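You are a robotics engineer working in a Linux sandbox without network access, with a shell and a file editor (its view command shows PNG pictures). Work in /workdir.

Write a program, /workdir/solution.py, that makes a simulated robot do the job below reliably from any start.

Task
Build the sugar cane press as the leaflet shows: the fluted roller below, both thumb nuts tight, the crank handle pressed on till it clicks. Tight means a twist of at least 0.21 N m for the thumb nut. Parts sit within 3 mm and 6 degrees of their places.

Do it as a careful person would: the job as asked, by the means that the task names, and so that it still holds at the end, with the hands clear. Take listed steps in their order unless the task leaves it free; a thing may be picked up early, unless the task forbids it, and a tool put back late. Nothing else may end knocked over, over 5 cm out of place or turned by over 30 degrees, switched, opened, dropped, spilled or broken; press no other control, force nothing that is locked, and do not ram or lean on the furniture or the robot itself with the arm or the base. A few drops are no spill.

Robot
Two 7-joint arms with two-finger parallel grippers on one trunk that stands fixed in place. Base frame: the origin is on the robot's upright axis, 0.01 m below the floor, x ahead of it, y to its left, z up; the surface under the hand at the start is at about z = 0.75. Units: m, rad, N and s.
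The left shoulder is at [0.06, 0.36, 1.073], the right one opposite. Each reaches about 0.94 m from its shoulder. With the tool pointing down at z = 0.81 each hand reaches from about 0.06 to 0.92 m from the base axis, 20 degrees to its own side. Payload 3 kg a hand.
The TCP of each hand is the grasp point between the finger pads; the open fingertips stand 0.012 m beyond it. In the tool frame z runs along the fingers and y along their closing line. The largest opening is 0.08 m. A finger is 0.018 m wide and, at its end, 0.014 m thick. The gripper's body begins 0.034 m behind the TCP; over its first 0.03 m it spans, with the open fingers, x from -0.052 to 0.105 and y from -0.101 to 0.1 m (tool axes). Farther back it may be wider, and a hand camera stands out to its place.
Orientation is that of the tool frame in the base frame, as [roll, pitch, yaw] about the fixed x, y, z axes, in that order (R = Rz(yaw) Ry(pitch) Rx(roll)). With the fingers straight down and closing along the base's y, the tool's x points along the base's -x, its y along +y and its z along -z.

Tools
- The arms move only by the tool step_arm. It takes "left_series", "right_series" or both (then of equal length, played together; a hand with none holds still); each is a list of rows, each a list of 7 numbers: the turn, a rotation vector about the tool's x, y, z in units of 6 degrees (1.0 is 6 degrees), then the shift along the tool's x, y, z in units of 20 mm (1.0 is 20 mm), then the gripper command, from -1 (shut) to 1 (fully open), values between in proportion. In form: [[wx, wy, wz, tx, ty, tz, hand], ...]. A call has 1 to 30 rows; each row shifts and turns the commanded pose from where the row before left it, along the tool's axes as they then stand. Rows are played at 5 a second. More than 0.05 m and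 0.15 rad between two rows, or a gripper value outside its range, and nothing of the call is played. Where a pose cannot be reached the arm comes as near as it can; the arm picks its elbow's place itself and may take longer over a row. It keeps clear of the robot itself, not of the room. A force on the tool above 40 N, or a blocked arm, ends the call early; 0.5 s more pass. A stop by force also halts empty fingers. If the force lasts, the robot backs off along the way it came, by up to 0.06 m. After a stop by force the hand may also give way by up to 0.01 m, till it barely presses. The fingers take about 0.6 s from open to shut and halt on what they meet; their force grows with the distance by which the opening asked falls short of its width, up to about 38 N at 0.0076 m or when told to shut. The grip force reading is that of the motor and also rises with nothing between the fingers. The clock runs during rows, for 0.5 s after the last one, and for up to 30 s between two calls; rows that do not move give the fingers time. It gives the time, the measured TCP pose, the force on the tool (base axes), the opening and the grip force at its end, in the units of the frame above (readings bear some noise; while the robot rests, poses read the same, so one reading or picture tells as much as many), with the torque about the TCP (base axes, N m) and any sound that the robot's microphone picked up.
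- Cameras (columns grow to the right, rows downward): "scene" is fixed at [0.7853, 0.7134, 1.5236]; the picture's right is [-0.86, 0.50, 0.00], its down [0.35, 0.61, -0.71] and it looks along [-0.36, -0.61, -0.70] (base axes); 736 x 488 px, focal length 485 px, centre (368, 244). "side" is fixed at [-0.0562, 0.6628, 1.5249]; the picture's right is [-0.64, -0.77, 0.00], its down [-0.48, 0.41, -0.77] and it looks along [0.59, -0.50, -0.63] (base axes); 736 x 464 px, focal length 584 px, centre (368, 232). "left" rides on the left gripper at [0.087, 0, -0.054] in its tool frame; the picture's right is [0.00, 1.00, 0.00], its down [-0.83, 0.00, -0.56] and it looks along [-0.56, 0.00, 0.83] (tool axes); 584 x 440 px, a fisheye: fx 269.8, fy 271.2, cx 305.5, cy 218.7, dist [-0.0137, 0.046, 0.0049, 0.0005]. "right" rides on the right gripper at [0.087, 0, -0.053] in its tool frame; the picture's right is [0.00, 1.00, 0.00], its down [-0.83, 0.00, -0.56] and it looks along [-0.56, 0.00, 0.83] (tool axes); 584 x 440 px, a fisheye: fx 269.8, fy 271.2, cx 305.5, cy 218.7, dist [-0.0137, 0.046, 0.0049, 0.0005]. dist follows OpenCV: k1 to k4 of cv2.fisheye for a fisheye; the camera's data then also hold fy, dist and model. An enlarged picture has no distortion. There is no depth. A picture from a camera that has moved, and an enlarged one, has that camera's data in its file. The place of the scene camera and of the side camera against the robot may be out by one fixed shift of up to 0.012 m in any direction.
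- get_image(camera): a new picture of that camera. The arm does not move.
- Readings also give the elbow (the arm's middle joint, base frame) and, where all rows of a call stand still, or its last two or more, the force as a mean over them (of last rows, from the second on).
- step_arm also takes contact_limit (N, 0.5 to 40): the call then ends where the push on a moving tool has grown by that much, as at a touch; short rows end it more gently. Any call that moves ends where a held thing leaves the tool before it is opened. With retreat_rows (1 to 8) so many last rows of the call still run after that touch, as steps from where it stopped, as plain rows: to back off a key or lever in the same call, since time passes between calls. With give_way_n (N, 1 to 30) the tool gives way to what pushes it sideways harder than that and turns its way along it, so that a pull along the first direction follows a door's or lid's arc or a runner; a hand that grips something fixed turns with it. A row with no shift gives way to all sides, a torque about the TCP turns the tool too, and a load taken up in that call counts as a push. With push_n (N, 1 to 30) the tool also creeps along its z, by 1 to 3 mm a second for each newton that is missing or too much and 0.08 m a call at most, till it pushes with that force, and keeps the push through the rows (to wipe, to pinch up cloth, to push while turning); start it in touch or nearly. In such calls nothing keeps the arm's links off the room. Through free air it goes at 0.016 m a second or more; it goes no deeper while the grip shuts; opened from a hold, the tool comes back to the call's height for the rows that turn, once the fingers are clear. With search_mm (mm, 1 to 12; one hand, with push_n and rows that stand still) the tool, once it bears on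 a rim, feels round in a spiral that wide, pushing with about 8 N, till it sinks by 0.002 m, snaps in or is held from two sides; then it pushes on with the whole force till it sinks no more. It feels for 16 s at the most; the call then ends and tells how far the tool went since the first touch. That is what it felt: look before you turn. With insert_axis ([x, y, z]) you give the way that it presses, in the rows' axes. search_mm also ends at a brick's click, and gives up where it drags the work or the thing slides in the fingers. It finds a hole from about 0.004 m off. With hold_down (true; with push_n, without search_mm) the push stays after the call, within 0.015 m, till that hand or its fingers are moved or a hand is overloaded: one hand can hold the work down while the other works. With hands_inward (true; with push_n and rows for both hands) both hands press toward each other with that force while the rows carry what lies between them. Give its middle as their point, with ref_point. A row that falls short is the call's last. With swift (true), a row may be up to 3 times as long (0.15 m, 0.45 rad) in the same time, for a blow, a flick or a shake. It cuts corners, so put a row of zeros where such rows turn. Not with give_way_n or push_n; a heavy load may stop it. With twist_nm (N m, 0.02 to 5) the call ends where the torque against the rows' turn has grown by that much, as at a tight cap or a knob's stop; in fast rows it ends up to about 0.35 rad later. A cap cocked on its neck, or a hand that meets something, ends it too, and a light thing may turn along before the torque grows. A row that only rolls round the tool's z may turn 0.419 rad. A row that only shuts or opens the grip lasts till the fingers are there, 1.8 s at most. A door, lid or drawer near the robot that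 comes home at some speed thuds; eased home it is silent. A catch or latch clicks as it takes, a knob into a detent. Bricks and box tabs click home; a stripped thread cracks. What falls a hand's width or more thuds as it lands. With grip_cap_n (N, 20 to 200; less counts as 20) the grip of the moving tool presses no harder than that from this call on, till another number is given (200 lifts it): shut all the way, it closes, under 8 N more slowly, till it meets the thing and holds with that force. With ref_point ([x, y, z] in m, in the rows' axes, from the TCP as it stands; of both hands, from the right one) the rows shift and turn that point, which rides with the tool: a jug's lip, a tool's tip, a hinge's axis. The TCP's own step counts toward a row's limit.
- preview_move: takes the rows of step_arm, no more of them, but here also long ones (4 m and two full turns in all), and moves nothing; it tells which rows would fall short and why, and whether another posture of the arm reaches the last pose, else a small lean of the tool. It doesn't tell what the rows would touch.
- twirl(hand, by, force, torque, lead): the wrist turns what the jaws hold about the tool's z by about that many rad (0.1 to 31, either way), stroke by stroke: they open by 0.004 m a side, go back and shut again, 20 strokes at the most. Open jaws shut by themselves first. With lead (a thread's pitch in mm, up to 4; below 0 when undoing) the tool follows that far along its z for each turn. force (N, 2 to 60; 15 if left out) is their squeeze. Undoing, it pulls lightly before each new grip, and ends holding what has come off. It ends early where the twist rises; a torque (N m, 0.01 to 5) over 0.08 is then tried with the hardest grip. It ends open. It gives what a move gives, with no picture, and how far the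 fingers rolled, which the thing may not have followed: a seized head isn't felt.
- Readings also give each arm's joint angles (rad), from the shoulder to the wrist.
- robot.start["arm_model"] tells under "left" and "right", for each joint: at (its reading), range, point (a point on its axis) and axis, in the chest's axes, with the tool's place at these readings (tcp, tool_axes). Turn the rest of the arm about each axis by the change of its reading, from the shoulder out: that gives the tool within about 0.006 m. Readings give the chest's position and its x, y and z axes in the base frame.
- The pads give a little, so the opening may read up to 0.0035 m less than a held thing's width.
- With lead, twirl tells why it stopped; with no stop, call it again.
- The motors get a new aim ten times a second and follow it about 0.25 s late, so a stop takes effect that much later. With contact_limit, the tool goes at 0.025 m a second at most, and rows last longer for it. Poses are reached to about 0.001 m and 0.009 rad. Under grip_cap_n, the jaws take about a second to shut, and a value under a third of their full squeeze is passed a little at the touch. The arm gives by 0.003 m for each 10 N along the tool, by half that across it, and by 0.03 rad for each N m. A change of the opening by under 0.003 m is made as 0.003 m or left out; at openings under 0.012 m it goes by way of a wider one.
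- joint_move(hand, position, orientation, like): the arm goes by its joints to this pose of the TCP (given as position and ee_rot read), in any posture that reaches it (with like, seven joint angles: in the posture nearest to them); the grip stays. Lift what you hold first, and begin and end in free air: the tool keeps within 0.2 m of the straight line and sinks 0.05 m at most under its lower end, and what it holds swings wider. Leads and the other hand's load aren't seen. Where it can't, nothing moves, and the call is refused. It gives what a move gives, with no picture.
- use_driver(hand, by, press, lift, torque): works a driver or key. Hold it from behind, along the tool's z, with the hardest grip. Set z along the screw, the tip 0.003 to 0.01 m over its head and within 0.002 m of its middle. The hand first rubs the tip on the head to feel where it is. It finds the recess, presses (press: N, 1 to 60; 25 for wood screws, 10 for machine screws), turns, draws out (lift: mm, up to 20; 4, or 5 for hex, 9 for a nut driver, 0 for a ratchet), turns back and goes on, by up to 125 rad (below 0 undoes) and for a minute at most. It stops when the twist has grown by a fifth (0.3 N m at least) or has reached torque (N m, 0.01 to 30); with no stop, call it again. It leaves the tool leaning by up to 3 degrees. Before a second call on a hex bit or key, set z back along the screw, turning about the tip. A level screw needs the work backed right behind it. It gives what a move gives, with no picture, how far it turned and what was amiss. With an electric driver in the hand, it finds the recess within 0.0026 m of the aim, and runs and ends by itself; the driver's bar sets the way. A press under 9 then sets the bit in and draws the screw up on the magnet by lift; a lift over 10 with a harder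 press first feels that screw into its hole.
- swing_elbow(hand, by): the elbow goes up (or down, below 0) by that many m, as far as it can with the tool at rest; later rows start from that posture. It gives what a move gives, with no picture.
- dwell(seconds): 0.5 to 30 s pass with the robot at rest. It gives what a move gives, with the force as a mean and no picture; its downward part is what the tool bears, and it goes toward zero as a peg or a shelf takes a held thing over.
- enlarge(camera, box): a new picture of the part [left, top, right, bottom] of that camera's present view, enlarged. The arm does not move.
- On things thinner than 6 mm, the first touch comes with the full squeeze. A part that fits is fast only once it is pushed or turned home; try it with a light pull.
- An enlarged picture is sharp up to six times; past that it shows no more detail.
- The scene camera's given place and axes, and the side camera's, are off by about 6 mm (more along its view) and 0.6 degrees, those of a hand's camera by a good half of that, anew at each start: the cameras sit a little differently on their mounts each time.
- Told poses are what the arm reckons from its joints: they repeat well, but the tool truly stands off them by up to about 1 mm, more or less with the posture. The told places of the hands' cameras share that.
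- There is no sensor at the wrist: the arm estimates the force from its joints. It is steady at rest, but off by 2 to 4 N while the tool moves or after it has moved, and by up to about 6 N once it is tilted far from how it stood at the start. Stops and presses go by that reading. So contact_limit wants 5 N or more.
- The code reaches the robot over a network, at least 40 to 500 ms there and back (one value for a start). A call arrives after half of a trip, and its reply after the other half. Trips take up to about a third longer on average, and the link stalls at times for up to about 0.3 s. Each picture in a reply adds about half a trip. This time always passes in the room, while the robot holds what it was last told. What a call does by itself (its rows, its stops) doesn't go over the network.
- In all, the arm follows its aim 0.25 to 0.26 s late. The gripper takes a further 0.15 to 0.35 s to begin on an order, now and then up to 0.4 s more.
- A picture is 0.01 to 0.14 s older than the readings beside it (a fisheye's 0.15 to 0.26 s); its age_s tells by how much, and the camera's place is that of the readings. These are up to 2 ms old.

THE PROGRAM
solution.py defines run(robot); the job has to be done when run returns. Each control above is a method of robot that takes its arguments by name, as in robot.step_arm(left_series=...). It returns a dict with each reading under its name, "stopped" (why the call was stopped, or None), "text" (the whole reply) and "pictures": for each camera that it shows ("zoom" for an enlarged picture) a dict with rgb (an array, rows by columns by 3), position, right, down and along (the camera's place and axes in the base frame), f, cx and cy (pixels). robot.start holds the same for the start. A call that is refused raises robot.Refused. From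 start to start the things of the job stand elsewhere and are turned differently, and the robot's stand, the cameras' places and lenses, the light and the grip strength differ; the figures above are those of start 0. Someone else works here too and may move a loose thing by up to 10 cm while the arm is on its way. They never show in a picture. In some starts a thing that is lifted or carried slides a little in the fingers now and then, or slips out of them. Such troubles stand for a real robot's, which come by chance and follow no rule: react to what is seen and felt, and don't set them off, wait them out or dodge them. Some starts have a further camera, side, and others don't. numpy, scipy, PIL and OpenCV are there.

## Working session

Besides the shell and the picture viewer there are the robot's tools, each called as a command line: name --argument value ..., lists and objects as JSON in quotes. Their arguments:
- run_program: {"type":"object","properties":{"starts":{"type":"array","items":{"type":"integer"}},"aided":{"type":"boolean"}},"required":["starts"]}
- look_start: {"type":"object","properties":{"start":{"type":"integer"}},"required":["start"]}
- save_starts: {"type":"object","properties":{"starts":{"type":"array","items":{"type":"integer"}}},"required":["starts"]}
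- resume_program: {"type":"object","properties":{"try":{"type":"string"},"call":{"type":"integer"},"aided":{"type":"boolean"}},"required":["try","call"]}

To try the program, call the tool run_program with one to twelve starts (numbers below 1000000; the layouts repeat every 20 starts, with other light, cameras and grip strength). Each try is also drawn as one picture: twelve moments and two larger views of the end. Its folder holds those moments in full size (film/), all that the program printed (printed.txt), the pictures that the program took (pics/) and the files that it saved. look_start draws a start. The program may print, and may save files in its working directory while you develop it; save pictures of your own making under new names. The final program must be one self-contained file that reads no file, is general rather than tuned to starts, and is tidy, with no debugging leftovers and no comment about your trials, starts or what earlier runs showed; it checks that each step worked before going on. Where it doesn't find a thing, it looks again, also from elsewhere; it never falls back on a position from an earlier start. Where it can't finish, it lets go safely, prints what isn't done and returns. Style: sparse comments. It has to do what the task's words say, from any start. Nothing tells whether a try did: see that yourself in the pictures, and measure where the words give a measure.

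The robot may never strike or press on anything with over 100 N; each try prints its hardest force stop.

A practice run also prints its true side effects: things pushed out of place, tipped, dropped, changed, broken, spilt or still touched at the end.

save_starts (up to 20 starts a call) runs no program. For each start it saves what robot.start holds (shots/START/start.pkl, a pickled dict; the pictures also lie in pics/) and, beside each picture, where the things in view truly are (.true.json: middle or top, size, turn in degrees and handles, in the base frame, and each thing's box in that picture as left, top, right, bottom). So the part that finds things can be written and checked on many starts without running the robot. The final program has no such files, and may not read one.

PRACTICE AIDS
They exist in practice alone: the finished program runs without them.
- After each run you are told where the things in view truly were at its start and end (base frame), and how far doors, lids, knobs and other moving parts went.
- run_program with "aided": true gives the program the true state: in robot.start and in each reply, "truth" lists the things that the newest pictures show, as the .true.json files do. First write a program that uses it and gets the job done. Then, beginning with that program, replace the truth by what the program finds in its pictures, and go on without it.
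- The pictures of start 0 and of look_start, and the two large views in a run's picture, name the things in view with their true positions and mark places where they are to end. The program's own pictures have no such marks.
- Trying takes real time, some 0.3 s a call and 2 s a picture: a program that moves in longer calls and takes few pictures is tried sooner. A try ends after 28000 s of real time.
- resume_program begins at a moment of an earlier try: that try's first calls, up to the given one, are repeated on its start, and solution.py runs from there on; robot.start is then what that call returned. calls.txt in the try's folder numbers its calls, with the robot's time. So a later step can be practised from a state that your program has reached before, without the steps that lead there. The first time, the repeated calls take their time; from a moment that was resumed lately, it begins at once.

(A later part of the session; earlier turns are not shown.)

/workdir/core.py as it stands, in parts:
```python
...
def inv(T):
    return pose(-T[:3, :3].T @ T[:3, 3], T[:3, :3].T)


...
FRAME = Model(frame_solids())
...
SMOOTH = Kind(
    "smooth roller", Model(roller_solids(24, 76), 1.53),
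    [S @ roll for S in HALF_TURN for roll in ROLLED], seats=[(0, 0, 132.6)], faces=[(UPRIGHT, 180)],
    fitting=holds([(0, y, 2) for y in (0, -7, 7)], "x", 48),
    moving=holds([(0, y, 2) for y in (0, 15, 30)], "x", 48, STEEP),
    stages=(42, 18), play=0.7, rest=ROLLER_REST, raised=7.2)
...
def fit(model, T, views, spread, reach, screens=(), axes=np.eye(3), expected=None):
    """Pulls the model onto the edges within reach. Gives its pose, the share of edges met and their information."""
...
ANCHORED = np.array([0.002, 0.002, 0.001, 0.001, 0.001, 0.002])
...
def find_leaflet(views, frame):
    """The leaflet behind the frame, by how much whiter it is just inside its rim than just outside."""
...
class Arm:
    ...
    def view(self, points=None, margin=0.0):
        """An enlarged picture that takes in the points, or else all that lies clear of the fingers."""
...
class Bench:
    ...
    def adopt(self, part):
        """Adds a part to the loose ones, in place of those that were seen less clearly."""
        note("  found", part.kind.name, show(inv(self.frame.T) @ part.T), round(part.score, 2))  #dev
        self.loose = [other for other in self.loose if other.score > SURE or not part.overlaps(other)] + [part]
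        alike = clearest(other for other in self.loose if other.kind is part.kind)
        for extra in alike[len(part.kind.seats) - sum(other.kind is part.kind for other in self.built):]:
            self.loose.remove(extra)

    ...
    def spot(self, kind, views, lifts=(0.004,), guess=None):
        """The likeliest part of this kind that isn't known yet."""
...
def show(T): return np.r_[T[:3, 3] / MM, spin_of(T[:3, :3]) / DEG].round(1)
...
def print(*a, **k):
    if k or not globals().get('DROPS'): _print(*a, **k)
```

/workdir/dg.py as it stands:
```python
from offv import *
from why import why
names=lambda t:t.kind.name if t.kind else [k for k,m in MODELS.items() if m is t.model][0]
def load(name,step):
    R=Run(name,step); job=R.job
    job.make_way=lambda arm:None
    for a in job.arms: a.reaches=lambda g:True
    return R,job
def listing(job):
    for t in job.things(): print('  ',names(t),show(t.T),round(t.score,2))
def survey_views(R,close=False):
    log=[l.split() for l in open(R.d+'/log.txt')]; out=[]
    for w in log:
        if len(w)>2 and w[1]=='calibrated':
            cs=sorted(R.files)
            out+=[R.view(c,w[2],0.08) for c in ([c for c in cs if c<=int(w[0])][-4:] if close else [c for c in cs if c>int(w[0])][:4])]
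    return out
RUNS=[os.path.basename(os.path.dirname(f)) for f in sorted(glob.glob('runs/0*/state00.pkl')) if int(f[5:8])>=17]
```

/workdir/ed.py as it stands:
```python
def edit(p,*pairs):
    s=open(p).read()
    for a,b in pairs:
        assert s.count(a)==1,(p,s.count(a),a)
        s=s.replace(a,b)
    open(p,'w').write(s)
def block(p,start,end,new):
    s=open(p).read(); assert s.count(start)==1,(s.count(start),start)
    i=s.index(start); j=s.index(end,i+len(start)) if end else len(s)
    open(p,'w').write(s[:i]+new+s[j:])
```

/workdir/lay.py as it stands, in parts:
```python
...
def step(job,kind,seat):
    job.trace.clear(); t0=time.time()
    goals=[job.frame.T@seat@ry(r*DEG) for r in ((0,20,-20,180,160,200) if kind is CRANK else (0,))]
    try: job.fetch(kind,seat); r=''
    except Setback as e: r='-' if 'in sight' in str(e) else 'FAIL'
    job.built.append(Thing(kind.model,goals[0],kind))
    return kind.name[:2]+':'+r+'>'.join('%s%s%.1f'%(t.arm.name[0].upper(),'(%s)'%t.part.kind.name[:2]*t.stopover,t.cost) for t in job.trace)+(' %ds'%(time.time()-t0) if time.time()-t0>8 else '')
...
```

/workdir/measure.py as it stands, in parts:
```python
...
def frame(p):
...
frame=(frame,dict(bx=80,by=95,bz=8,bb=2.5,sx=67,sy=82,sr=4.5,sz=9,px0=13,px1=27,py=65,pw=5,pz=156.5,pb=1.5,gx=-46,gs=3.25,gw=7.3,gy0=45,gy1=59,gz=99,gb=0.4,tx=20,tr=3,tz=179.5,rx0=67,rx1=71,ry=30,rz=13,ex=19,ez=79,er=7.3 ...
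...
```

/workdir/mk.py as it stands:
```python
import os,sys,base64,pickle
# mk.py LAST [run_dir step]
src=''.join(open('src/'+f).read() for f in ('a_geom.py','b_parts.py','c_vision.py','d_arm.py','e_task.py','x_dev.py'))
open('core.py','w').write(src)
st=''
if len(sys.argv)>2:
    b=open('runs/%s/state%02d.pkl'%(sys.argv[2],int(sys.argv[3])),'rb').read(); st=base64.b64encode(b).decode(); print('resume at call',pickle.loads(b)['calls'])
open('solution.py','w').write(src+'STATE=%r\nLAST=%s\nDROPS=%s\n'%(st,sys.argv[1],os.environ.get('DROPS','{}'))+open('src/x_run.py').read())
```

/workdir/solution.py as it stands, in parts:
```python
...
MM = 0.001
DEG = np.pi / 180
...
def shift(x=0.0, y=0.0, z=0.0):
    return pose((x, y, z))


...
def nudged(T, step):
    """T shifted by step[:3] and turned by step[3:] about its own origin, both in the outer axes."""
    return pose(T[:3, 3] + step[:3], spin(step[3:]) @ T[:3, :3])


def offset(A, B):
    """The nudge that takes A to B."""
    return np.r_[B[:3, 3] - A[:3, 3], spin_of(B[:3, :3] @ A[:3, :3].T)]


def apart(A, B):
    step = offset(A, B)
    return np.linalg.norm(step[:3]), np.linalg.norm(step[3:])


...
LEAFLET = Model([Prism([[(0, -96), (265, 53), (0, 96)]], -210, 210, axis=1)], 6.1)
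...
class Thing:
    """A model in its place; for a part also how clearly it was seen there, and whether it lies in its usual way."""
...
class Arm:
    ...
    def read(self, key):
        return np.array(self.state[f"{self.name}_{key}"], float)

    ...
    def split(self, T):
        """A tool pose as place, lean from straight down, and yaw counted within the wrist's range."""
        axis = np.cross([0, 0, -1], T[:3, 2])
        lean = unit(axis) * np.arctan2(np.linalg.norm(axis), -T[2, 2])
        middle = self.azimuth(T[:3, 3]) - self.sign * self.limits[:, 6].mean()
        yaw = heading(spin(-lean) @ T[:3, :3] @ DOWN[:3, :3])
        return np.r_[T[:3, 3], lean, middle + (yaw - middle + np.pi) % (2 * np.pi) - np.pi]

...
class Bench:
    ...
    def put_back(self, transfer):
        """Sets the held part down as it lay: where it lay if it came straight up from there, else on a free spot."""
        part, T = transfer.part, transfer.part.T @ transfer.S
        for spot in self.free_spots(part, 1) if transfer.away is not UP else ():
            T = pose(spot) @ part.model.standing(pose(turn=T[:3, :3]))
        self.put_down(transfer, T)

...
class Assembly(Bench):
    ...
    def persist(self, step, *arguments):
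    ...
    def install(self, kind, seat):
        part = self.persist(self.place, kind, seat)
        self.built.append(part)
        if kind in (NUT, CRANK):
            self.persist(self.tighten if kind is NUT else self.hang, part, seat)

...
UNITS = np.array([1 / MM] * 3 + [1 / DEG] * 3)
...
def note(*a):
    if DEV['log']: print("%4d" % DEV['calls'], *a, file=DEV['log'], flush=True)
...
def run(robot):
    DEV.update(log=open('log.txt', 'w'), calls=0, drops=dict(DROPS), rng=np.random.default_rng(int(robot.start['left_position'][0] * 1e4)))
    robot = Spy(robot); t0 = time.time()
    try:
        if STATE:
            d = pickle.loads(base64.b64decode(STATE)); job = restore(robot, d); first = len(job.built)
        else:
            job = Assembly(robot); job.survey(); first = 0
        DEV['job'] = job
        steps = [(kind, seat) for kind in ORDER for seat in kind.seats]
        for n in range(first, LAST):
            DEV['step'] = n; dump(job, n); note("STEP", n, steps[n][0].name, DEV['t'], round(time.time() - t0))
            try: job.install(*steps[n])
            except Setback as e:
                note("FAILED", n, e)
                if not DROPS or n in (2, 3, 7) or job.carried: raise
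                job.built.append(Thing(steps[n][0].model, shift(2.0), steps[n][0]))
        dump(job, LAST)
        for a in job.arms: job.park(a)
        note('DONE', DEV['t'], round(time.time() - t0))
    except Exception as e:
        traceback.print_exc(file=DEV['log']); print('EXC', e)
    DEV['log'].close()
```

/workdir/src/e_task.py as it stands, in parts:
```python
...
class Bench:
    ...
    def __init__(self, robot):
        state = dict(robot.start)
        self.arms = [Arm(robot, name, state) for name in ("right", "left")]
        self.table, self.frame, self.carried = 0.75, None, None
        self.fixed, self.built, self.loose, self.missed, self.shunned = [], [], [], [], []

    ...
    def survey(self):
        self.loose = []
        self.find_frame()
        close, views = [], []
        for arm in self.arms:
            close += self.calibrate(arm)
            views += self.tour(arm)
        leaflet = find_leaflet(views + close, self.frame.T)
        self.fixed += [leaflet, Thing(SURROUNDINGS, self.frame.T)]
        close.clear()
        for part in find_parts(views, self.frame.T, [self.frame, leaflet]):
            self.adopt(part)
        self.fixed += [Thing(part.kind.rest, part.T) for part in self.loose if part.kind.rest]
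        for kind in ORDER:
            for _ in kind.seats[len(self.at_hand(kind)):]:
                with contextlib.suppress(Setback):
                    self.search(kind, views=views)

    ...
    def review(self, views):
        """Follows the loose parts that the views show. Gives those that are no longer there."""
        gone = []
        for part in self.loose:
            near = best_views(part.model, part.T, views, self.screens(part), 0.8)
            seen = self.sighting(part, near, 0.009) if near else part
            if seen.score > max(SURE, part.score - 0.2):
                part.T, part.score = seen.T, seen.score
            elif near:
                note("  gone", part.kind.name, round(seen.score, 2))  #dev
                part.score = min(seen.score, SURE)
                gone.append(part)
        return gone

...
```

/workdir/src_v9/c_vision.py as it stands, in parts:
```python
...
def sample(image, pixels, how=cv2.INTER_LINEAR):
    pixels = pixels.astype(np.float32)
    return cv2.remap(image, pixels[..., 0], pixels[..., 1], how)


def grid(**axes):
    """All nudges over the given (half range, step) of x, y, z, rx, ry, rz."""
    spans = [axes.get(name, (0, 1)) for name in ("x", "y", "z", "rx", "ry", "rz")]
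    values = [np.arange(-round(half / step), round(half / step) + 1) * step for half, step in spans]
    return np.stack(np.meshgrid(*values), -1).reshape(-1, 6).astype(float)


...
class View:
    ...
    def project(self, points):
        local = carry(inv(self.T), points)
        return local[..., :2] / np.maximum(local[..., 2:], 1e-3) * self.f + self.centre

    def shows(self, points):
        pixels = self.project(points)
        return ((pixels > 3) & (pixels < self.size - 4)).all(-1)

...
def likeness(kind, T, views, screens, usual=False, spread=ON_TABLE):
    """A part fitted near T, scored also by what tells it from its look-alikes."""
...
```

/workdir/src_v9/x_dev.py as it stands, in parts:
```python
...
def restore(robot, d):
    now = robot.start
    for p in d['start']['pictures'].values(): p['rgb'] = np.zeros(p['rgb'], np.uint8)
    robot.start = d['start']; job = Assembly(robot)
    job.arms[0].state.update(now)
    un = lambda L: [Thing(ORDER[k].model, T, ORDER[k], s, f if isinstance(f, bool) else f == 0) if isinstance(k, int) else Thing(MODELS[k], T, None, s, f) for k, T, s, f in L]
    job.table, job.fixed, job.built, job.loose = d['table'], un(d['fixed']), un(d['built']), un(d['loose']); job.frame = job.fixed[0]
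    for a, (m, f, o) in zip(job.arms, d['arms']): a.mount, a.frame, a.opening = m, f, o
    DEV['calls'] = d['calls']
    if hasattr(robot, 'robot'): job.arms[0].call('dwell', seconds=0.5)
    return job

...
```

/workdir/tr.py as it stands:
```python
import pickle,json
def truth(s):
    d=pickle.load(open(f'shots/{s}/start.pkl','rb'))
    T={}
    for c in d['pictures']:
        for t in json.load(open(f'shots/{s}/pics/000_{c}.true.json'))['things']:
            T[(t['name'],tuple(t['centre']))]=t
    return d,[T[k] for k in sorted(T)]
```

View /workdir/pics/m2.png

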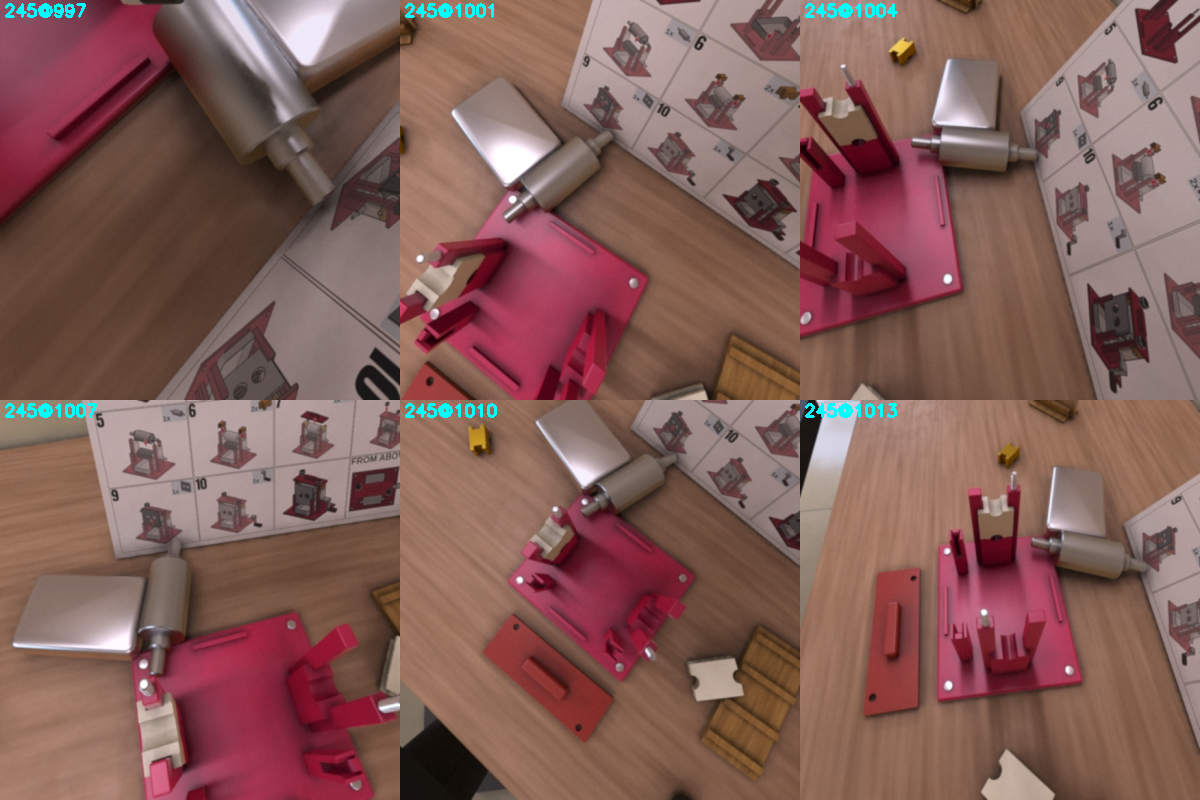

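```bash
cd /workdir && sed -n 215,430p src/c_vision.py
```

```text
                corner = (eye[:2] + (origin - eye[:2]) * scale - self.origin) / self.CELL
                total = total + cv2.warpAffine(sheet, np.c_[np.eye(2) * scale, corner], self.size)
            field = total[..., :2] / (total[..., 2:] + 1e-3)
            angles = np.arange(self.BINS, dtype=np.float32) * np.float32(2 * np.pi / self.BINS)
            self.layers[level] = [np.maximum(100 * (field[..., 0] * np.cos(a) + field[..., 1] * np.sin(a)), -40)
                                  .astype(np.int8) for a in angles]
        return self.layers[level]

    def candidates(self, model, face, period, count):
        """The likeliest places of a model that lies on the given face."""
        face = shift(*-carry(face, model.middle)[:2]) @ face
        index, points, rim = model.outline(carry(inv(face), [0.002, 0.003, 5.0]))
        points, tangents = carry(face, points), model.tangent[index] @ face[:3, :3].T
        keep = np.flatnonzero(rim & (np.abs(tangents[:, 2]) < 0.9))
        angles = np.arctan2(tangents[keep, 1], tangents[keep, 0]) + np.pi / 2
        rarity = np.cumsum((np.cos(2 * (angles[:, None] - angles)) > 0.5).sum(1) ** -0.6)
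        chosen = np.searchsorted(rarity, (np.arange(64) + 0.5) / 64 * rarity[-1])
        points, angles = points[keep[chosen]], angles[chosen]
        radius = np.hypot(*points[:, :2].T).max()
        pad, (width, height) = int(radius / self.CELL) + 2, self.size
        yaws = np.linspace(0, period, int(np.ceil(period / min(9 * DEG, 2.6 * self.CELL / radius))), endpoint=False)
        best, turn = np.full((height, width), -9999, np.int16), np.zeros((height, width), np.int16)
        layers = [self.layer(round(z / (4 * MM))) for z in points[:, 2]]
        for k, yaw in enumerate(yaws):
            total = np.zeros((height + 2 * pad, width + 2 * pad), np.int16)
            cells = pad - np.round(carry(rz(yaw), points)[:, :2] / self.CELL).astype(int)
            bins = np.round((angles + yaw) * self.BINS / np.pi).astype(int) % self.BINS
            for (u, v), b, layer in zip(cells, bins, layers):
                total[v:v + height, u:u + width] += layer[b]
            total = total[pad:-pad, pad:-pad]
            np.copyto(turn, k, where=total > best)
            np.maximum(best, total, out=best)
        found = []
        for _ in range(count):
            v, u = np.unravel_index(best.argmax(), best.shape)
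            T = shift(*(self.origin + np.array([u, v]) * self.CELL), self.table) @ rz(yaws[turn[v, u]]) @ face
            found.append(Thing(model, T, score=best[v, u] / 6400))
            cv2.circle(best, (int(u), int(v)), 10, -9999, -1)
        return found


def clearest(things):
    return sorted(things, key=lambda thing: -thing.score)


def best_views(model, T, views, screens, share=0.55):
    points = carry(T, model.point[::len(model.point) // 40])
    shares = np.array([view.sees(points, screens).mean() for view in views])
    distances = [np.linalg.norm(view.T[:3, 3] - T[:3, 3]) for view in views]
    return [views[k] for k in np.argsort(distances - shares)[:3] if shares[k] > share]


def find_frame(views, table):
    """The press frame in any of the views, or None; the table's height need only be roughly known."""
    found = []
    for view in views:
        for guess in Chart([view], table).candidates(FRAME, UPRIGHT, np.pi, 3):
            for S in HALF_TURN:
                steps = grid(x=(0.008, 0.002), y=(0.008, 0.002), z=(0.03, 0.01), rz=(3 * DEG, 1.5 * DEG))
                trial = sweep(FRAME, guess.T @ S, [view], view.along_sight(guess.T[:3, 3], steps), 0.003)
                trial, score, _ = fit(FRAME, trial, [view], LOOSE, 0.004)
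                found.append(Thing(FRAME, trial, score=score * view.shows(carry(trial, FRAME.point[::9])).mean()))
    best = clearest(found)[0]
    return best if best.score > 0.4 else None


def calibrate(frame, views, mount):
    """Sets the camera's mount from views of the frame. Gives the frame's pose, or None if they don't agree."""
    sightings = []
    for view in views:
        steps = grid(x=(0.02, 0.002), y=(0.02, 0.002), z=(0.016, 0.008)) @ in_axes(view.T[:3, :3]).T
        T, score, information = fit(FRAME, sweep(FRAME, frame, [view], steps, 0.003), [view], LOOSE, 0.004)
        T, score, information = fit(FRAME, T, [view], LOOSE, 0.002)
        if score > 0.35:
            doubt = np.linalg.inv(information) * 4 + np.diag(np.square([3e-4] * 3 + [1e-3] * 3))
            sightings.append((view.told, inv(view.T) @ T, np.linalg.cholesky(np.linalg.inv(doubt)).T))
    if len(sightings) < 3:
        return None

    def misfit(x):
        camera = pose(x[:3], spin(x[3:6]))
        errors = [weight @ offset(nudged(frame, x[6:]), told @ camera @ seen) for told, seen, weight in sightings]
        return np.concatenate(errors + [x[:3] / 0.005, x[3:6] / 0.008])

    solution = least_squares(misfit, np.zeros(12), loss="soft_l1", f_scale=2.0, x_scale=MM)
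    if np.median(np.abs(solution.fun)) > 2:
        return None
    mount[:] = solution.x[:6]
    return nudged(frame, solution.x[6:])


def find_leaflet(views, frame):
    """The leaflet behind the frame, by how much whiter it is just inside its rim than just outside."""
    def rim(inset):
        foot = [(-96 + inset, y, max(1.8 * inset, 0)) for y in range(-200, 201, 20)]
        sides = [(-96 + 0.562 * z, a * (210 - inset), z) for z in range(10, 200, 12) for a in (1, -1)]
        return np.array(foot + sides) * MM

    T = frame @ shift(x=0.3)
    whiteness = [view.lab[..., 0] - np.hypot(view.lab[..., 1], view.lab[..., 2]) for view in views]
    for steps, inset in ((grid(x=(0.1, 0.005), y=(0.15, 0.15), rz=(25 * DEG, 2 * DEG)), 5),
                         (grid(y=(0.3, 0.004)), 5),
                         (grid(x=(0.008, MM), y=(0.006, 0.002), rz=(2 * DEG, 0.4 * DEG)), 2)):
        trials = np.array([T @ nudged(np.eye(4), step) for step in steps])
        inner, outer = (rim(d) @ trials[:, :3, :3].transpose(0, 2, 1) + trials[:, None, :3, 3] for d in (inset, -inset))
        total = sum(((sample(white, view.project(inner)) - sample(white, view.project(outer))).clip(-15, 15)
                     * view.shows(inner) * view.shows(outer)).sum(1) for view, white in zip(views, whiteness))
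        T = trials[total.argmax()]
    return Thing(LEAFLET, T)


def likeness(kind, T, views, screens, usual=False, spread=ON_TABLE):
    """A part fitted near T, scored also by what tells it from its look-alikes."""
    T, score, _ = fit(kind.model, T, views, spread, 0.003, screens)

    def seen(model, at, front):
        return fit(model, at, views, ON_TABLE / 20, 0.002, [*screens, Thing(front, T)])[1]

    if kind is FLUTED:
        score += 0.6 * (min(seen(LONG_END, T, SMOOTH.model), 0.4) - 0.2)
    elif kind is SMOOTH:
        score -= 0.6 * (min(max(seen(LONG_END, T @ S, SMOOTH.model) for S in HALF_TURN), 0.4) - 0.2)
    elif kind is PLATE and usual:
        score = min(score + 0.1, (score + 2 * seen(PLATE_REST, T, PLATE.model)) / 3)
    return Thing(kind.model, T, kind, score, usual)


def on_bench_top(frame, point):
    place = carry(inv(frame), point)[:2]
    return (BENCH_TOP[0] < place).all() and (place < BENCH_TOP[1]).all()


def find_parts(views, frame, screens):
    """The parts that lie around the frame in their usual way, the clearest first."""
    chart, claims, found = Chart(views, frame[2, 3], screens), [], []
    steps = grid(x=(0.003, 0.0015), y=(0.003, 0.0015), rz=(6 * DEG, 2 * DEG))
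    for kind in ORDER:
        model, (lying, period) = kind.model, kind.faces[0]
        for guess in chart.candidates(model, shift(z=kind.raised) @ lying, period, 7):
            near, heart = best_views(model, guess.T, views, screens), carry(guess.T, model.heart)
            for S in HALF_TURN[:1 + (period > 4)] if near and on_bench_top(frame, heart) else ():
                T = sweep(model, pose(heart) @ S @ pose(-heart) @ guess.T, near, steps, 0.002, screens)
                claims.append(likeness(kind, T, near, screens, usual=True))
    for claim in sorted(claims, key=lambda claim: (0.45 - claim.score) * claim.model.radius ** 0.5):
        if claim.score > 0.5 and not any(claim.overlaps(other) for other in found + screens):
            found.append(claim)
    return clearest(found)


def home_in(kind, T, view, views, screens):
    """The best fit of a part that one view shows at about T, though nearer or leaning more or less."""
    model = kind.model
    steps = grid(x=(0.003, 0.0015), y=(0.003, 0.0015), z=(0.021, 0.003), rz=(4 * DEG, 4 * DEG)) + [0, 0, 0.009, 0, 0, 0]
    T = sweep(model, T, views, view.along_sight(carry(T, model.heart), steps), 0.003, screens)
    scatter = np.random.default_rng(0).normal(size=(6, 900, 6)) * np.linspace(0, 1, 900)[:, None] ** 0.3
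    lean = min(0.008 / model.radius, 12 * DEG)
    for k, steps in enumerate(scatter * [0.002, 0.002, 0.005, lean, lean, 0.3 * lean]):
        T = sweep(model, T, views, steps * 0.8 ** k, 0.004 * 0.8 ** k, screens)
    return clearest(likeness(kind, T @ S, views, screens, spread=LOOSE) for S in HALF_TURN[:1 + (kind is FLUTED)])[0]


def turn_over(kind, place, views, screens):
    """The best fit of a part at about this place on any of its faces, favoured a little over leaning ones."""
    model, found = kind.model, []
    steps = grid(x=(0.006, 0.002), y=(0.006, 0.002), z=(0.008, 0.004), rz=(12 * DEG, 6 * DEG))
    for face, period in kind.faces:
        for yaw in np.arange(0, period - 0.01, 30 * DEG):
            T = pose(place) @ rz(yaw) @ pose(turn=face[:3, :3]) @ pose(-model.middle)
            found.append(likeness(kind, sweep(model, T, views, steps, 0.002, screens), views, screens, spread=STANDING))
    best = clearest(found)[0]
    best.score += 0.03
    return best


def laid_flat(part, views, screens, table):
    """The part fitted as lying on the table, on the nearest of its faces."""
    up = max((part.T[:3, :3] @ face[2, :3] for face, _ in part.kind.faces), key=lambda up: up[2])
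    T = pose(part.middle, spin(np.cross(up, UP))) @ pose(-part.middle) @ part.T
    T = shift(z=table) @ part.model.standing(T)
    return likeness(part.kind, T, best_views(part.model, T, views, screens, 0.3), screens)


def find_tumbled(kind, views, frame, things, lifts):
    """Likely parts of this kind in any pose, with their lowest points about lifts above the table."""
    model, found = kind.model, []
    lean = np.arcsin(min(0.34, 0.02 / model.radius))
    turns = [UPRIGHT] + [about(k * lean) for about in (rx, ry) for k in (1, -1, 2, -2)]
    guesses = [[] for _ in kind.faces]
    for view, lift in itertools.product(views, lifts):
        chart = Chart([view], frame[2, 3] + lift, [thing for thing in things if thing.model is LEAFLET], things)
        for (alike, (face, period)), turn in itertools.product(zip(guesses, kind.faces), turns):
            places = chart.candidates(model, model.standing(turn @ face), max(period, np.pi / 2), 2)
            alike += [(guess, view) for guess in places if on_bench_top(frame, guess.middle)]
    for alike in guesses:
        tried = []
        for guess, view in sorted(alike, key=lambda pair: -pair[0].score):
            nearby = sum(np.linalg.norm(guess.middle - place) < 0.04 for place in tried)
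            if len(tried) < 24 / len(guesses) and nearby < 4:
                tried.append(guess.middle)
                found.append(home_in(kind, guess.T, view, best_views(model, guess.T, views, things, 0.3), things))

    def possible(part):
        height = part.bottom - frame[2, 3]
        borne = height < 0.012 or any(min(part.distance(thing.points(2), 0.008), thing.distance(part.points(2), 0.008))
                                      < 0.008 for thing in things)
        cuts = (part.cuts(thing, 0.012 if thing.model in (LEAFLET, ROLLER_REST) else 0.003) for thing in things)
        return borne and height > -4 * MM and not any(cuts)

    found += [laid_flat(part, views, things, frame[2, 3]) for part in clearest(found)[:3]]
    found, tried = clearest(filter(possible, found)), []
    for part in found if model.radius < 0.04 else ():
        if len(tried) < 3 and part.score > 0.3 and not any(map(part.overlaps, tried)):
            tried.append(turn_over(kind, part.middle, best_views(model, part.T, views, things, 0.3), things))
    return found + list(filter(possible, tried))
```

```bash
cd /workdir && cat offv.py; cat t12.py; cat par.sh
```

```text
import pickle,sys,time,glob,os,re,json,types
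from core import *
import core
from tile import tile
class Run:
    def __init__(s,name,step=0):
        s.d='runs/'+name
        s.job=restore(types.SimpleNamespace(start={}),pickle.load(open(s.d+'/state%02d.pkl'%step,'rb')))
        calls=[int(l.split()[0]) for l in open(s.d+'/calls.txt') if 'enlarge' in l]
        files=sorted(glob.glob(s.d+'/pics/*_zoom.png'),key=lambda f:int(os.path.basename(f).split('_')[0]))
        s.files=dict(zip(calls[::-1],files[::-1]))
    def view(s,call,hand,width):
        f=s.files[call]; p=json.load(open(f[:-3]+'json')); p['rgb']=cv2.imread(f)[...,::-1]
        arm=s.job.arms[hand=='left']
        v=View(p,arm.mount,None); v.tool=v.told@inv(arm.camera); v.hand=hand_screen(v.tool,width); v.rgb=p['rgb']; v.arm=arm
        return v
def overlay(view,things,scale=1.5,screens=()):
    im=cv2.resize(np.ascontiguousarray(view.rgb[...,::-1]),None,fx=scale,fy=scale,interpolation=cv2.INTER_CUBIC)
    for t in things:
        o=Outline(t.model,t.T,view,screens,5000)
        if len(o.points):
            for u,v in o.placed(t.T)[1]: cv2.circle(im,(int(round((u+.5)*scale-.5)),int(round((v+.5)*scale-.5))),1,(0,255,0),-1)
    return im[::-1,::-1]
from cases import *
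C=pickle.load(open(sys.argv[1],'rb'))
for c in C[int(sys.argv[2])::2]:
    R,job,kind,V=open_case(c); t=time.time()
    gone=job.review(V); things=[x for x in job.things() if x.model is not SURROUNDINGS and (not x.kind or x.score>SURE)]
    F=sorted(find_tumbled(kind,V,job.frame.T,things,[0.004]),key=lambda p:-p.score)
    err=lambda p:min((np.linalg.norm(carry(inv(job.frame.T),p.middle)/MM-q),t) for q,t in c['true'])
    f=lambda p:'%.2f(e%d t%d/%d)'%(p.score,err(p)[0],np.arccos(p.T[2,2])/DEG,err(p)[1])
    vis=max(min(v.sees(carry(job.frame.T,q*MM)[None],[job.frame])[0] for v in V) for q,_ in c['true'])
    print(c['run'][9:],c['call'],kind.name[:5],'%.0fs'%(time.time()-t),'' if vis else 'hidden',*[f(p) for p in F[:1]],'|',*[f(p) for p in F[1:] if (err(p)[0]<6)!=(err(F[0])[0]<6)][:1],"gone",*["%s%.2f"%(p.kind.name[:3],p.score) for p in gone],flush=True)
export OMP_NUM_THREADS=1 OPENBLAS_NUM_THREADS=1
python3 mk.py 12; (python3 $1 $2 0 $3 > o1.txt 2>&1 & python3 $1 $2 1 $3 > o2.txt 2>&1; wait); sort -k1,1n -k2,2n o1.txt o2.txt | cut -c1-200
```

```bash
cd /workdir && cat > t36.py <<'EOF'
from dg import *
import lay
R,job=load('049_start245',4); job.loose=[p for p in job.loose if p.kind is not SMOOTH]
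F=job.frame.T
def V(c):
    vs=[R.view(c,h,0.08) for h in ('right','left')]
    return max(vs,key=lambda v:fit(FRAME,v.arm.frame,[v],ANCHORED/20,0.001)[1])
views=[V(c) for c in (1001,1004,1007)]
print('leaflet was',show(inv(F)@job.fixed[1].T))
L=find_leaflet(views,F); print('now',show(inv(F)@L.T))
print('now',show(inv(F)@find_leaflet([V(c) for c in (1010,1013,1016)],F).T))
for leaf in (job.fixed[1].T,L.T):
    job.fixed[1].T=leaf
    p=job.spot(SMOOTH,views); print(round(p.score,2),show(inv(F)@p.T))
job.adopt(p); job.trace=[]
def pick(t): job.trace.append(t); job.loose.remove(t.part)
def put(t,goal): t.part.T=goal; job.loose.append(t.part)
job.pick,job.put_down=pick,put
print(lay.step(job,SMOOTH,SMOOTH.seats[0]))
EOF
python3 t36.py
```

```text
leaflet was [ 261.8 -110.     0.     0.     0.     0. ]
now [ 281.2 -112.     0.     0.     0.    -3.6]
now [ 280.  -113.9    0.     0.     0.    -4. ]
0.42 [121.7 100.8  40.4  19.2 -18.2  70.1]
0.8 [121.8  46.9  29.5  22.6 -20.1  69.3]
sm:R0.1
```

```bash
cd /workdir && grep -n "margin" src/e_task.py | head -20 && cat > /tmp/e.py <<'EOF'
from ed import *
block('src/c_vision.py','def find_leaflet(views, frame):','def likeness(',
'''def rim_contrast(views, poses, inset):
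    """For each pose of the leaflet, how much whiter the views are just inside its rim than just outside."""
    def rim(inset):
        foot = [(-96 + inset, y, max(1.8 * inset, 0)) for y in range(-200, 201, 20)]
        sides = [(-96 + 0.562 * z, a * (210 - inset), z) for z in range(10, 200, 12) for a in (1, -1)]
        return np.array(foot + sides) * MM @ poses[:, :3, :3].transpose(0, 2, 1) + poses[:, None, :3, 3]

    inner, outer = rim(inset), rim(-inset)
    whiteness = [view.lab[..., 0] - np.hypot(view.lab[..., 1], view.lab[..., 2]) for view in views]
    return sum(((sample(white, view.project(inner)) - sample(white, view.project(outer))).clip(-15, 15)
                * view.shows(inner) * view.shows(outer)).sum(1) for view, white in zip(views, whiteness))


def find_leaflet(views, frame):
    T = frame @ shift(x=0.3)
    for steps, inset in ((grid(x=(0.1, 0.005), y=(0.15, 0.15), rz=(25 * DEG, 2 * DEG)), 5),
                         (grid(y=(0.3, 0.004)), 5),
                         (grid(x=(0.008, MM), y=(0.006, 0.002), rz=(2 * DEG, 0.4 * DEG)), 2)):
        trials = np.array([T @ nudged(np.eye(4), step) for step in steps])
        T = trials[rim_contrast(views, trials, inset).argmax()]
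    return Thing(LEAFLET, T)


''')
EOF
PYTHONPATH=. python3 /tmp/e.py && python3 mk.py 12 >/dev/null; cp runs/044_start310/solution.py solution.py; cat > t37.py <<'EOF'
from dg import *
dirs=sorted(sum((glob.glob('runs/%s_*'%r) for r in sys.argv[2:]),[]))[int(sys.argv[1])::2]
for d in dirs:
    R,job=load(d[5:],0); F=job.frame.T; old=job.fixed[1].T; cs=sorted(R.files); out=[]
    ends=[int(l.split()[0]) for l in open(d+'/log.txt') if ' guess ' in l or (' found ' in l and int(l.split()[0])>60)]
    for e in ends[::max(1,len(ends)//14)]:
        views=[]
        for c in [c for c in cs if c<=e][-3:]:
            vs=[R.view(c,h,0.08) for h in ('right','left')]; views.append(vs)
        k=np.argmax([sum(rim_contrast([v[h]],old[None],2)[0] for v in views) for h in (0,1)])
        views=[v[k] for v in views]
        T=find_leaflet(views,F).T; a,b=rim_contrast(views,np.array([old,T]),2); o=offset(np.eye(4),inv(old)@T)*UNITS
        if b>a+60: out.append('%d:%d>%d(%d,%d,%d)'%(e,a,b,*o[[0,1,5]]))
    print(d[5:],*out,flush=True)
EOF
export OMP_NUM_THREADS=1; timeout 560 python3 t37.py 0 037 040 > /tmp/a.txt 2>&1 & timeout 560 python3 t37.py 1 037 040 > /tmp/b.txt 2>&1; wait; cat /tmp/a.txt /tmp/b.txt | sort
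```

```text
20:    margin: float = None
41:    """How high things reach over each spot of the table, with their outlines widened by a margin."""
44:    def __init__(self, frame, things, margin):
54:        size = 2 * round(margin / self.CELL) + 1
78:    def terrain(self, margin, without=None):
79:        return Terrain(self.frame.T, self.things(without), margin)
372:        taken = [-self.terrain(margin, part).headroom(spots)
373:                 for margin in (part.model.radius + 0.025, 0.07, 0.1, 0.13, 0.17)]
429:    def transfers(self, part, endings, margin=2.2 * MM):
444:                sides = [UP, unit(UP - T[:3, 2]), -T[:3, 2], unit(-T[:3, 2] * (2, 2, 1))] if room >= margin else []
449:                    if least >= margin and min(way[1:]) > 0 and overlap(lifted) < max(overlap(part.points(4)), 0.0015):
461:                                          away=away, opening=opening, margin=margin, held=inv(holds[h].G))
522:        if self.hand_clearance(grasp, transfer.opening, part) < transfer.margin - 1.2 * MM:
037_start220 113:164>240(-79,236,-17) 386:1263>1350(0,0,0) 533:302>374(-3,11,0) 650:1111>1215(-1,0,0)
037_start222
037_start224 227:75>177(-104,97,15) 630:1101>1163(0,0,0) 693:446>586(1,-9,0) 831:313>420(0,-23,0) 1119:0>95(-62,158,-27)
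037_start226 77:212>314(-50,182,23) 98:74>136(-47,183,23) 124:0>71(-108,303,13) 189:0>218(-153,-72,-26) 321:105>250(-129,-93,21) 599:585>646(-3,2,0)
037_start228 641:0>85(-104,115,6) 765:0>69(-117,124,1)
037_start230 77:35>499(3,3,0) 191:220>289(-4,0,0) 247:578>759(0,2,0) 414:664>742(0,1,0) 490:311>409(4,2,1) 499:-1>78(-89,27,21) 546:920>1051(1,1,0)
037_start232 872:321>421(7,6,2)
037_start234 106:76>139(-4,112,-17) 467:606>688(0,0,0) 645:64>211(0,191,-3) 759:943>1062(1,0,0)
037_start236 142:532>995(2,2,1) 230:432>504(-1,-3,0) 451:170>306(-112,216,-27) 691:158>260(-9,-7,-2) 841:101>234(-127,58,-7) 868:39>138(-97,240,-10) 904:242>480(2,-1,1) 963:623>987(-3,0,2) 1002:234>480(2,-1,1) 1041:658>1027(0,0,2) 1125:927>1380(0,0,2)
037_start238 111:0>171(-118,242,12) 181:909>1005(-1,0,0) 371:878>994(-1,0,0) 601:532>885(0,-3,0) 907:16>77(-209,-417,-18) 991:557>1036(2,-2,0) 1138:45>118(-88,226,-19)
040_start241 82:119>713(5,-8,0) 173:71>964(5,-8,0) 280:93>605(2,-8,0) 382:128>516(2,-8,0) 409:145>788(3,-8,0) 439:114>510(2,-8,0) 469:476>1050(3,0,0) 516:0>63(-35,159,15) 683:121>1095(5,0,0) 751:-46>495(6,1,0) 780:380>1612(4,0,0) 820:309>1032(5,0,0) 888:-8>505(10,7,0) 946:299>1034(5,0,0) 1014:-4>496(12,7,0) 1073:179>711(9,0,-1) 1156:0>77(-115,-28,-28)
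040_start243
040_start245 77:543>1045(2,-1,0) 191:626>919(2,-2,0) 398:651>924(2,-2,0) 582:679>1065(4,0,0) 675:193>272(-2,-7,-4) 768:620>1110(2,-2,0) 973:71>990(15,-6,-2) 1036:102>751(17,0,-2) 1221:50>278(-61,108,17) 1332:16>1057(17,-3,-2) 1434:-17>159(32,0,4) 1535:243>1027(15,-5,-2) 1628:94>399(-57,107,18) 1710:101>260(-69,1,12)
040_start247 171:688>810(-3,-1,0) 242:751>870(-3,-1,0) 309:731>809(-2,-1,0) 379:770>865(-2,-1,0) 406:730>810(-2,-1,0) 555:772>855(-3,-1,0) 582:728>790(-1,-3,0) 634:788>855(-2,-1,0) 713:776>855(-2,-1,0)
040_start249 78:741>855(-3,-2,0) 196:888>953(0,0,0) 562:851>922(-2,-2,0) 664:960>1042(0,-3,0) 673:0>187(-154,66,-21) 702:0>123(-217,-169,-18)
040_start251 236:1008>1082(0,-1,0)
040_start253 53:505>652(-4,1,0) 161:640>841(1,6,0) 223:960>1069(1,1,0) 341:0>202(-71,-153,-7) 532:780>853(-1,-2,0) 586:849>1082(2,2,0) 919:935>997(0,0,0) 1414:226>780(2,2,0) 1462:940>1181(2,2,0)
040_start255 296:9>604(2,-68,0) 397:390>890(3,0,0) 624:827>1035(1,0,0) 704:704>1110(1,0,0) 881:863>945(1,-1,0) 967:0>63(-120,-61,-19) 1094:0>78(-169,30,25)
```

```bash
cd /workdir && cat > /tmp/e.py <<'EOF'
from ed import *
block('src/c_vision.py','def rim_contrast(views, poses, inset):','def likeness(',
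'''def match_leaflet(views, T, steps, inset, doubt=0):
    """The nudge of T at which the leaflet's rim is whitest inside against outside; T itself is favoured by doubt."""
    def rim(inset):
        foot = [(-96 + inset, y, max(1.8 * inset, 0)) for y in range(-200, 201, 20)]
        sides = [(-96 + 0.562 * z, a * (210 - inset), z) for z in range(10, 200, 12) for a in (1, -1)]
        return np.array(foot + sides) * MM @ trials[:, :3, :3].transpose(0, 2, 1) + trials[:, None, :3, 3]

    trials = np.array([T @ nudged(np.eye(4), step) for step in steps])
    inner, outer, total = rim(inset), rim(-inset), np.where(steps.any(1), 0.0, doubt)
    for view in views:
        white = view.lab[..., 0] - np.hypot(view.lab[..., 1], view.lab[..., 2])
        contrast = sample(white, view.project(inner)) - sample(white, view.project(outer))
        total += (contrast.clip(-15, 15) * view.shows(inner) * view.shows(outer)).sum(1)
    return trials[total.argmax()]


def find_leaflet(views, frame):
    T = match_leaflet(views, frame @ shift(x=0.3), grid(x=(0.1, 0.005), y=(0.15, 0.15), rz=(25 * DEG, 2 * DEG)), 5)
    T = match_leaflet(views, T, grid(y=(0.3, 0.004)), 5)
    return Thing(LEAFLET, match_leaflet(views, T, grid(x=(0.008, MM), y=(0.006, 0.002), rz=(2 * DEG, 0.4 * DEG)), 2))


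''')
edit('src/e_task.py',
("self.table, self.frame, self.carried = 0.75, None, None","self.table, self.frame, self.leaflet, self.carried = 0.75, None, None, None"),
("""        leaflet = find_leaflet(views + close, self.frame.T)
        self.fixed += [leaflet, ""","""        self.leaflet = find_leaflet(views + close, self.frame.T)
        self.fixed += [self.leaflet, """),
("[self.frame, leaflet]","[self.frame, self.leaflet]"),
("""        \"\"\"Follows the loose parts that the views show. Gives those that are no longer there.\"\"\"
""","""        \"\"\"Follows the leaflet and the loose parts that the views show. Gives the parts that are no longer there.\"\"\"
        self.leaflet.T = match_leaflet(views, self.leaflet.T, grid(x=(0.04, 0.002), rz=(10 * DEG, DEG / 2)), 2, 500)
"""))
edit('src/x_dev.py',("job.frame = job.fixed[0]","job.frame, job.leaflet = job.fixed[:2]"))
EOF
PYTHONPATH=. python3 /tmp/e.py && python3 mk.py 12 >/dev/null; cp runs/044_start310/solution.py solution.py; cat > t37.py <<'EOF'
from dg import *
dirs=sorted(sum((glob.glob('runs/%s_*'%r) for r in sys.argv[2:]),[]))[int(sys.argv[1])::2]
for d in dirs:
    R,job=load(d[5:],0); F=job.frame.T; old=job.fixed[1].T; cs=sorted(R.files); out=[]
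    T=find_leaflet(survey_views(R)+survey_views(R,True),F).T; out.append('survey %.1f'%(apart(T,old)[0]/MM))
    ends=[int(l.split()[0]) for l in open(d+'/log.txt') if ' guess ' in l or (' found ' in l and int(l.split()[0])>60)]
    for e in ends[::max(1,len(ends)//20)]:
        views=[[R.view(c,h,0.08) for c in [c for c in cs if c<=e][-3:]] for h in ('right','left')]
        views=max(views,key=lambda V:sum(fit(FRAME,v.arm.frame,[v],ANCHORED/50,0.001)[1] for v in V))
        T=match_leaflet(views,old,grid(x=(0.04,0.002),rz=(10*DEG,DEG/2)),2,500); o=offset(np.eye(4),inv(old)@T)*UNITS
        if abs(o).max()>0.01: out.append('%d(%.0f,%.1f)'%(e,*o[[0,5]]))
    print(d[5:],*out,flush=True)
print(apart(match_leaflet([],old,grid(x=(0.04,0.002),rz=(10*DEG,DEG/2)),2,500),old))
EOF
export OMP_NUM_THREADS=1; timeout 560 python3 t37.py 0 037 040 > /tmp/a.txt 2>&1 & timeout 560 python3 t37.py 1 037 040 > /tmp/b.txt 2>&1; wait; cat /tmp/a.txt /tmp/b.txt | sort
```

```text
(np.float64(0.0), np.float64(0.0))
(np.float64(0.0), np.float64(0.0))
037_start220 survey 0.0
037_start222 survey 0.0
037_start224 survey 0.0
037_start226 survey 0.0
037_start228 survey 0.0
037_start230 survey 0.0
037_start232 survey 0.0
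037_start234 survey 0.0
037_start236 survey 0.0 133(0,2.0) 398(0,2.0)
037_start238 survey 0.0 601(6,0.5)
040_start241 survey 0.0 82(4,-1.0) 100(4,0.0) 182(4,-1.0) 280(4,-1.0) 373(4,-1.0) 391(4,-0.5) 409(4,-0.5) 430(4,-0.5) 448(4,-0.5) 469(4,-1.0) 507(4,-1.0) 603(6,-0.5) 683(6,-0.5) 742(6,-1.0) 761(6,-1.0) 780(6,-1.0) 799(6,-1.0) 843(6,-0.5) 888(8,-0.5) 933(8,-1.0) 969(6,-0.5) 1014(6,-0.5)
040_start243 survey 0.0
040_start245 survey 0.0 385(4,-0.5) 1009(18,-2.0) 1067(18,-2.5) 1589(18,-2.5)
040_start247 survey 0.0
040_start249 survey 0.0 108(-6,0.0) 196(-6,0.0) 284(-6,0.0) 372(-6,0.0) 450(-6,0.0)
040_start251 survey 0.0
040_start253 survey 0.0 1433(2,0.0)
040_start255 survey 0.0 296(2,0.0)
```

```bash
cd /workdir && python3 mk.py 5 040_start245 1091 && python3 - <<'EOF'
s=open('/workdir/solution.py').read()
s=s.replace("try: job.install(*steps[n])","try: t = job.persist(job.fetch, *steps[n]); note('FETCHED', t.arm.width); t.away = None; job.put_back(t)")
open('/workdir/solution.py','w').write(s)
EOF
```

```text
resume at call 991
```

resume_program --try "040_start245" --call 991

```text
start 245: the program ran to its end; ended at 4308 s after 581 calls; force stops 0; side effects: cp drive on the floor; cp pan was dropped, not set down; cp drive was dropped, not set down; cp idler was dropped, not set down; picture: runs/050_start245/film.png
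truly, at the start (base frame, m): juice pan middle [0.477, 0.406, 0.759], turned -147.0 degrees; fluted roller middle [0.452, -0.3, 0.776], turned 175.0 degrees; smooth roller middle [0.535, -0.281, 0.776], turned 178.0 degrees; tall block middle [0.377, 0.202, 0.771], turned -32.0 degrees; short block middle [0.617, 0.033, 0.756], turned 8.0 degrees; tall block middle [0.477, 0.099, 0.771], turned 156.0 degrees; short block middle [0.555, 0.206, 0.756], turned 135.0 degrees; top bridge middle [0.366, -0.064, 0.758], turned 89.0 degrees; feed plate middle [0.672, 0.336, 0.801], turned -53.0 degrees; thumb nut middle [0.35, -0.264, 0.755], turned 22.0 degrees; thumb nut middle [0.599, -0.37, 0.755], turned 119.0 degrees; crank handle middle [0.319, -0.394, 0.757], turned 1.0 degrees; cane press leaflet middle [0.753, -0.175, 0.877], turned -93.0 degrees; roller rest middle [0.493, -0.282, 0.751], turned -89.0 degrees; plate rest middle [0.672, 0.336, 0.757], turned -53.0 degrees
truly, at the end (base frame, m): juice pan middle [0.633, 0.083, 0.763], turned -22.0 degrees; fluted roller middle [0.317, -0.604, 0.029], turned 86.0 degrees; smooth roller middle [0.621, -0.011, 0.772], turned 69.0 degrees; tall block middle [0.503, 0.015, 0.851], turned 87.0 degrees; tall block middle [0.484, -0.224, 0.76], turned 91.0 degrees; short block middle [0.555, 0.206, 0.756], turned 135.0 degrees; top bridge middle [0.368, -0.061, 0.758], turned 89.0 degrees; feed plate middle [0.672, 0.336, 0.801], turned -53.0 degrees; thumb nut middle [0.35, -0.264, 0.755], turned 22.0 degrees; thumb nut middle [0.599, -0.37, 0.755], turned 119.0 degrees; crank handle middle [0.319, -0.394, 0.757], turned 1.0 degrees; plate rest middle [0.672, 0.336, 0.757], turned -53.0 degrees
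Trying again: the smooth roller isn't where it was seen.
Trying again: the smooth roller isn't where it was seen.
Trying again: the smooth roller isn't where it was seen.
Trying again: no smooth roller is in sight.
Trying again: no smooth roller is in sight.
Trying again: no smooth roller is in sight.
Trying again: no smooth roller is in sight.
EXC no smooth roller is in sight
```

```bash
cd /workdir && cut -c1-200 runs/050_start245/log.txt | head -34
```

```text
 992 STEP 4 smooth roller 2840.8 1
 992   plan right stop cost 3.50 width 0.048 [624. -28. 770.  -5. -14.  -0. 121.] [391. 206. 770. -12.   1.   0.  87.]
 997   sighted 0.04 [ 9.11  8.98 -0.04 -0.   -0.   -0.17]
 997 SETBACK the smooth roller isn't where it was seen
1007   guess smooth roller 0.72 [121.8  46.9  29.3   4.    5.8  72.4]
1016   found smooth roller [122.   47.   29.3 -16.2  32.2  71.7] 0.73
1016   plan right  cost 0.09 width 0.048 [623. -10. 775.  -1.   6.   0. 159.] [498. -50. 878.   0.  -0.   0.  87.]
1019   sighted 0.7 [-0.73 -0.15  0.54 -0.   -0.01 -0.06]
1021   sighted 0.73 [ 0.03  0.37 -0.39 -0.   -0.   -0.  ]
1024   gripped [ 0.55  0.74 14.89 -0.02  0.11 -0.13] width 64.0 0.0
1026 SETBACK the smooth roller isn't where it was seen
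1036   guess smooth roller 0.67 [121.4  45.8  29.8  -6.2  19.4  72.5]
1045   found smooth roller [121.4  45.7  29.5 -17.9  35.1  71.5] 0.64
1045   plan left  cost 0.19 width 0.048 [ 622.  -11.  775.   -4.    8.    0. -200.] [498. -50. 878.  -0.   0.   0. -93.]
1051   sighted 0.71 [-0.4  -0.76 -1.16 -0.   -0.    0.07]
1053   sighted 0.61 [-0.41  0.32 -0.22 -0.03 -0.07 -0.09]
1056   gripped [ 0.72 -0.33 17.9   0.46  0.01 -0.11] width 64.0 0.2
1058 SETBACK the smooth roller isn't where it was seen
1068   guess smooth roller 0.49 [120.6  44.9  27.7 -19.5  37.   71.3]
1086   guess smooth roller 0.45 [120.   45.2  28.4   4.9   4.9  72.3]
1099   guess smooth roller 0.46 [121.6  45.6  29.4  -9.8  24.9  72.4]
1112   guess smooth roller 0.43 [137.2 177.6  26.9   6.3 -21.9  73. ]
1125   guess smooth roller 0.41 [121.6  45.9  28.9   2.    9.   72.7]
1138   guess smooth roller 0.34 [120.6  45.8  29.5  32.4 -34.   65.7]
1151   guess smooth roller 0.53 [121.8  46.   28.3 -17.6  34.7  71.5]
1174   guess smooth roller 0.43 [-260.6  396.1   21.9  -18.7    3.4 -177.3]
1188   guess smooth roller 0.44 [117.9 111.1  25.2 -16.1  30.7  72. ]
1201   guess smooth roller 0.41 [136.7 177.7  27.6  12.  -26.4  72.3]
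1214   guess smooth roller 0.41 [117.8 113.1  25.6  22.5 -20.5  70.6]
1227   guess smooth roller 0.3 [121.5 163.   38.1  11.3  26.6 147.6]
1240   guess smooth roller 0.44 [121.8  46.   28.6   2.7   7.4  72.3]
1254   guess smooth roller 0.32 [120.7  45.2  28.3  -8.2  22.   72.3]
1254 SETBACK no smooth roller is in sight
1268   guess smooth roller 0.45 [118.5 111.7  23.8 -39.2  58.9  65.1]
```

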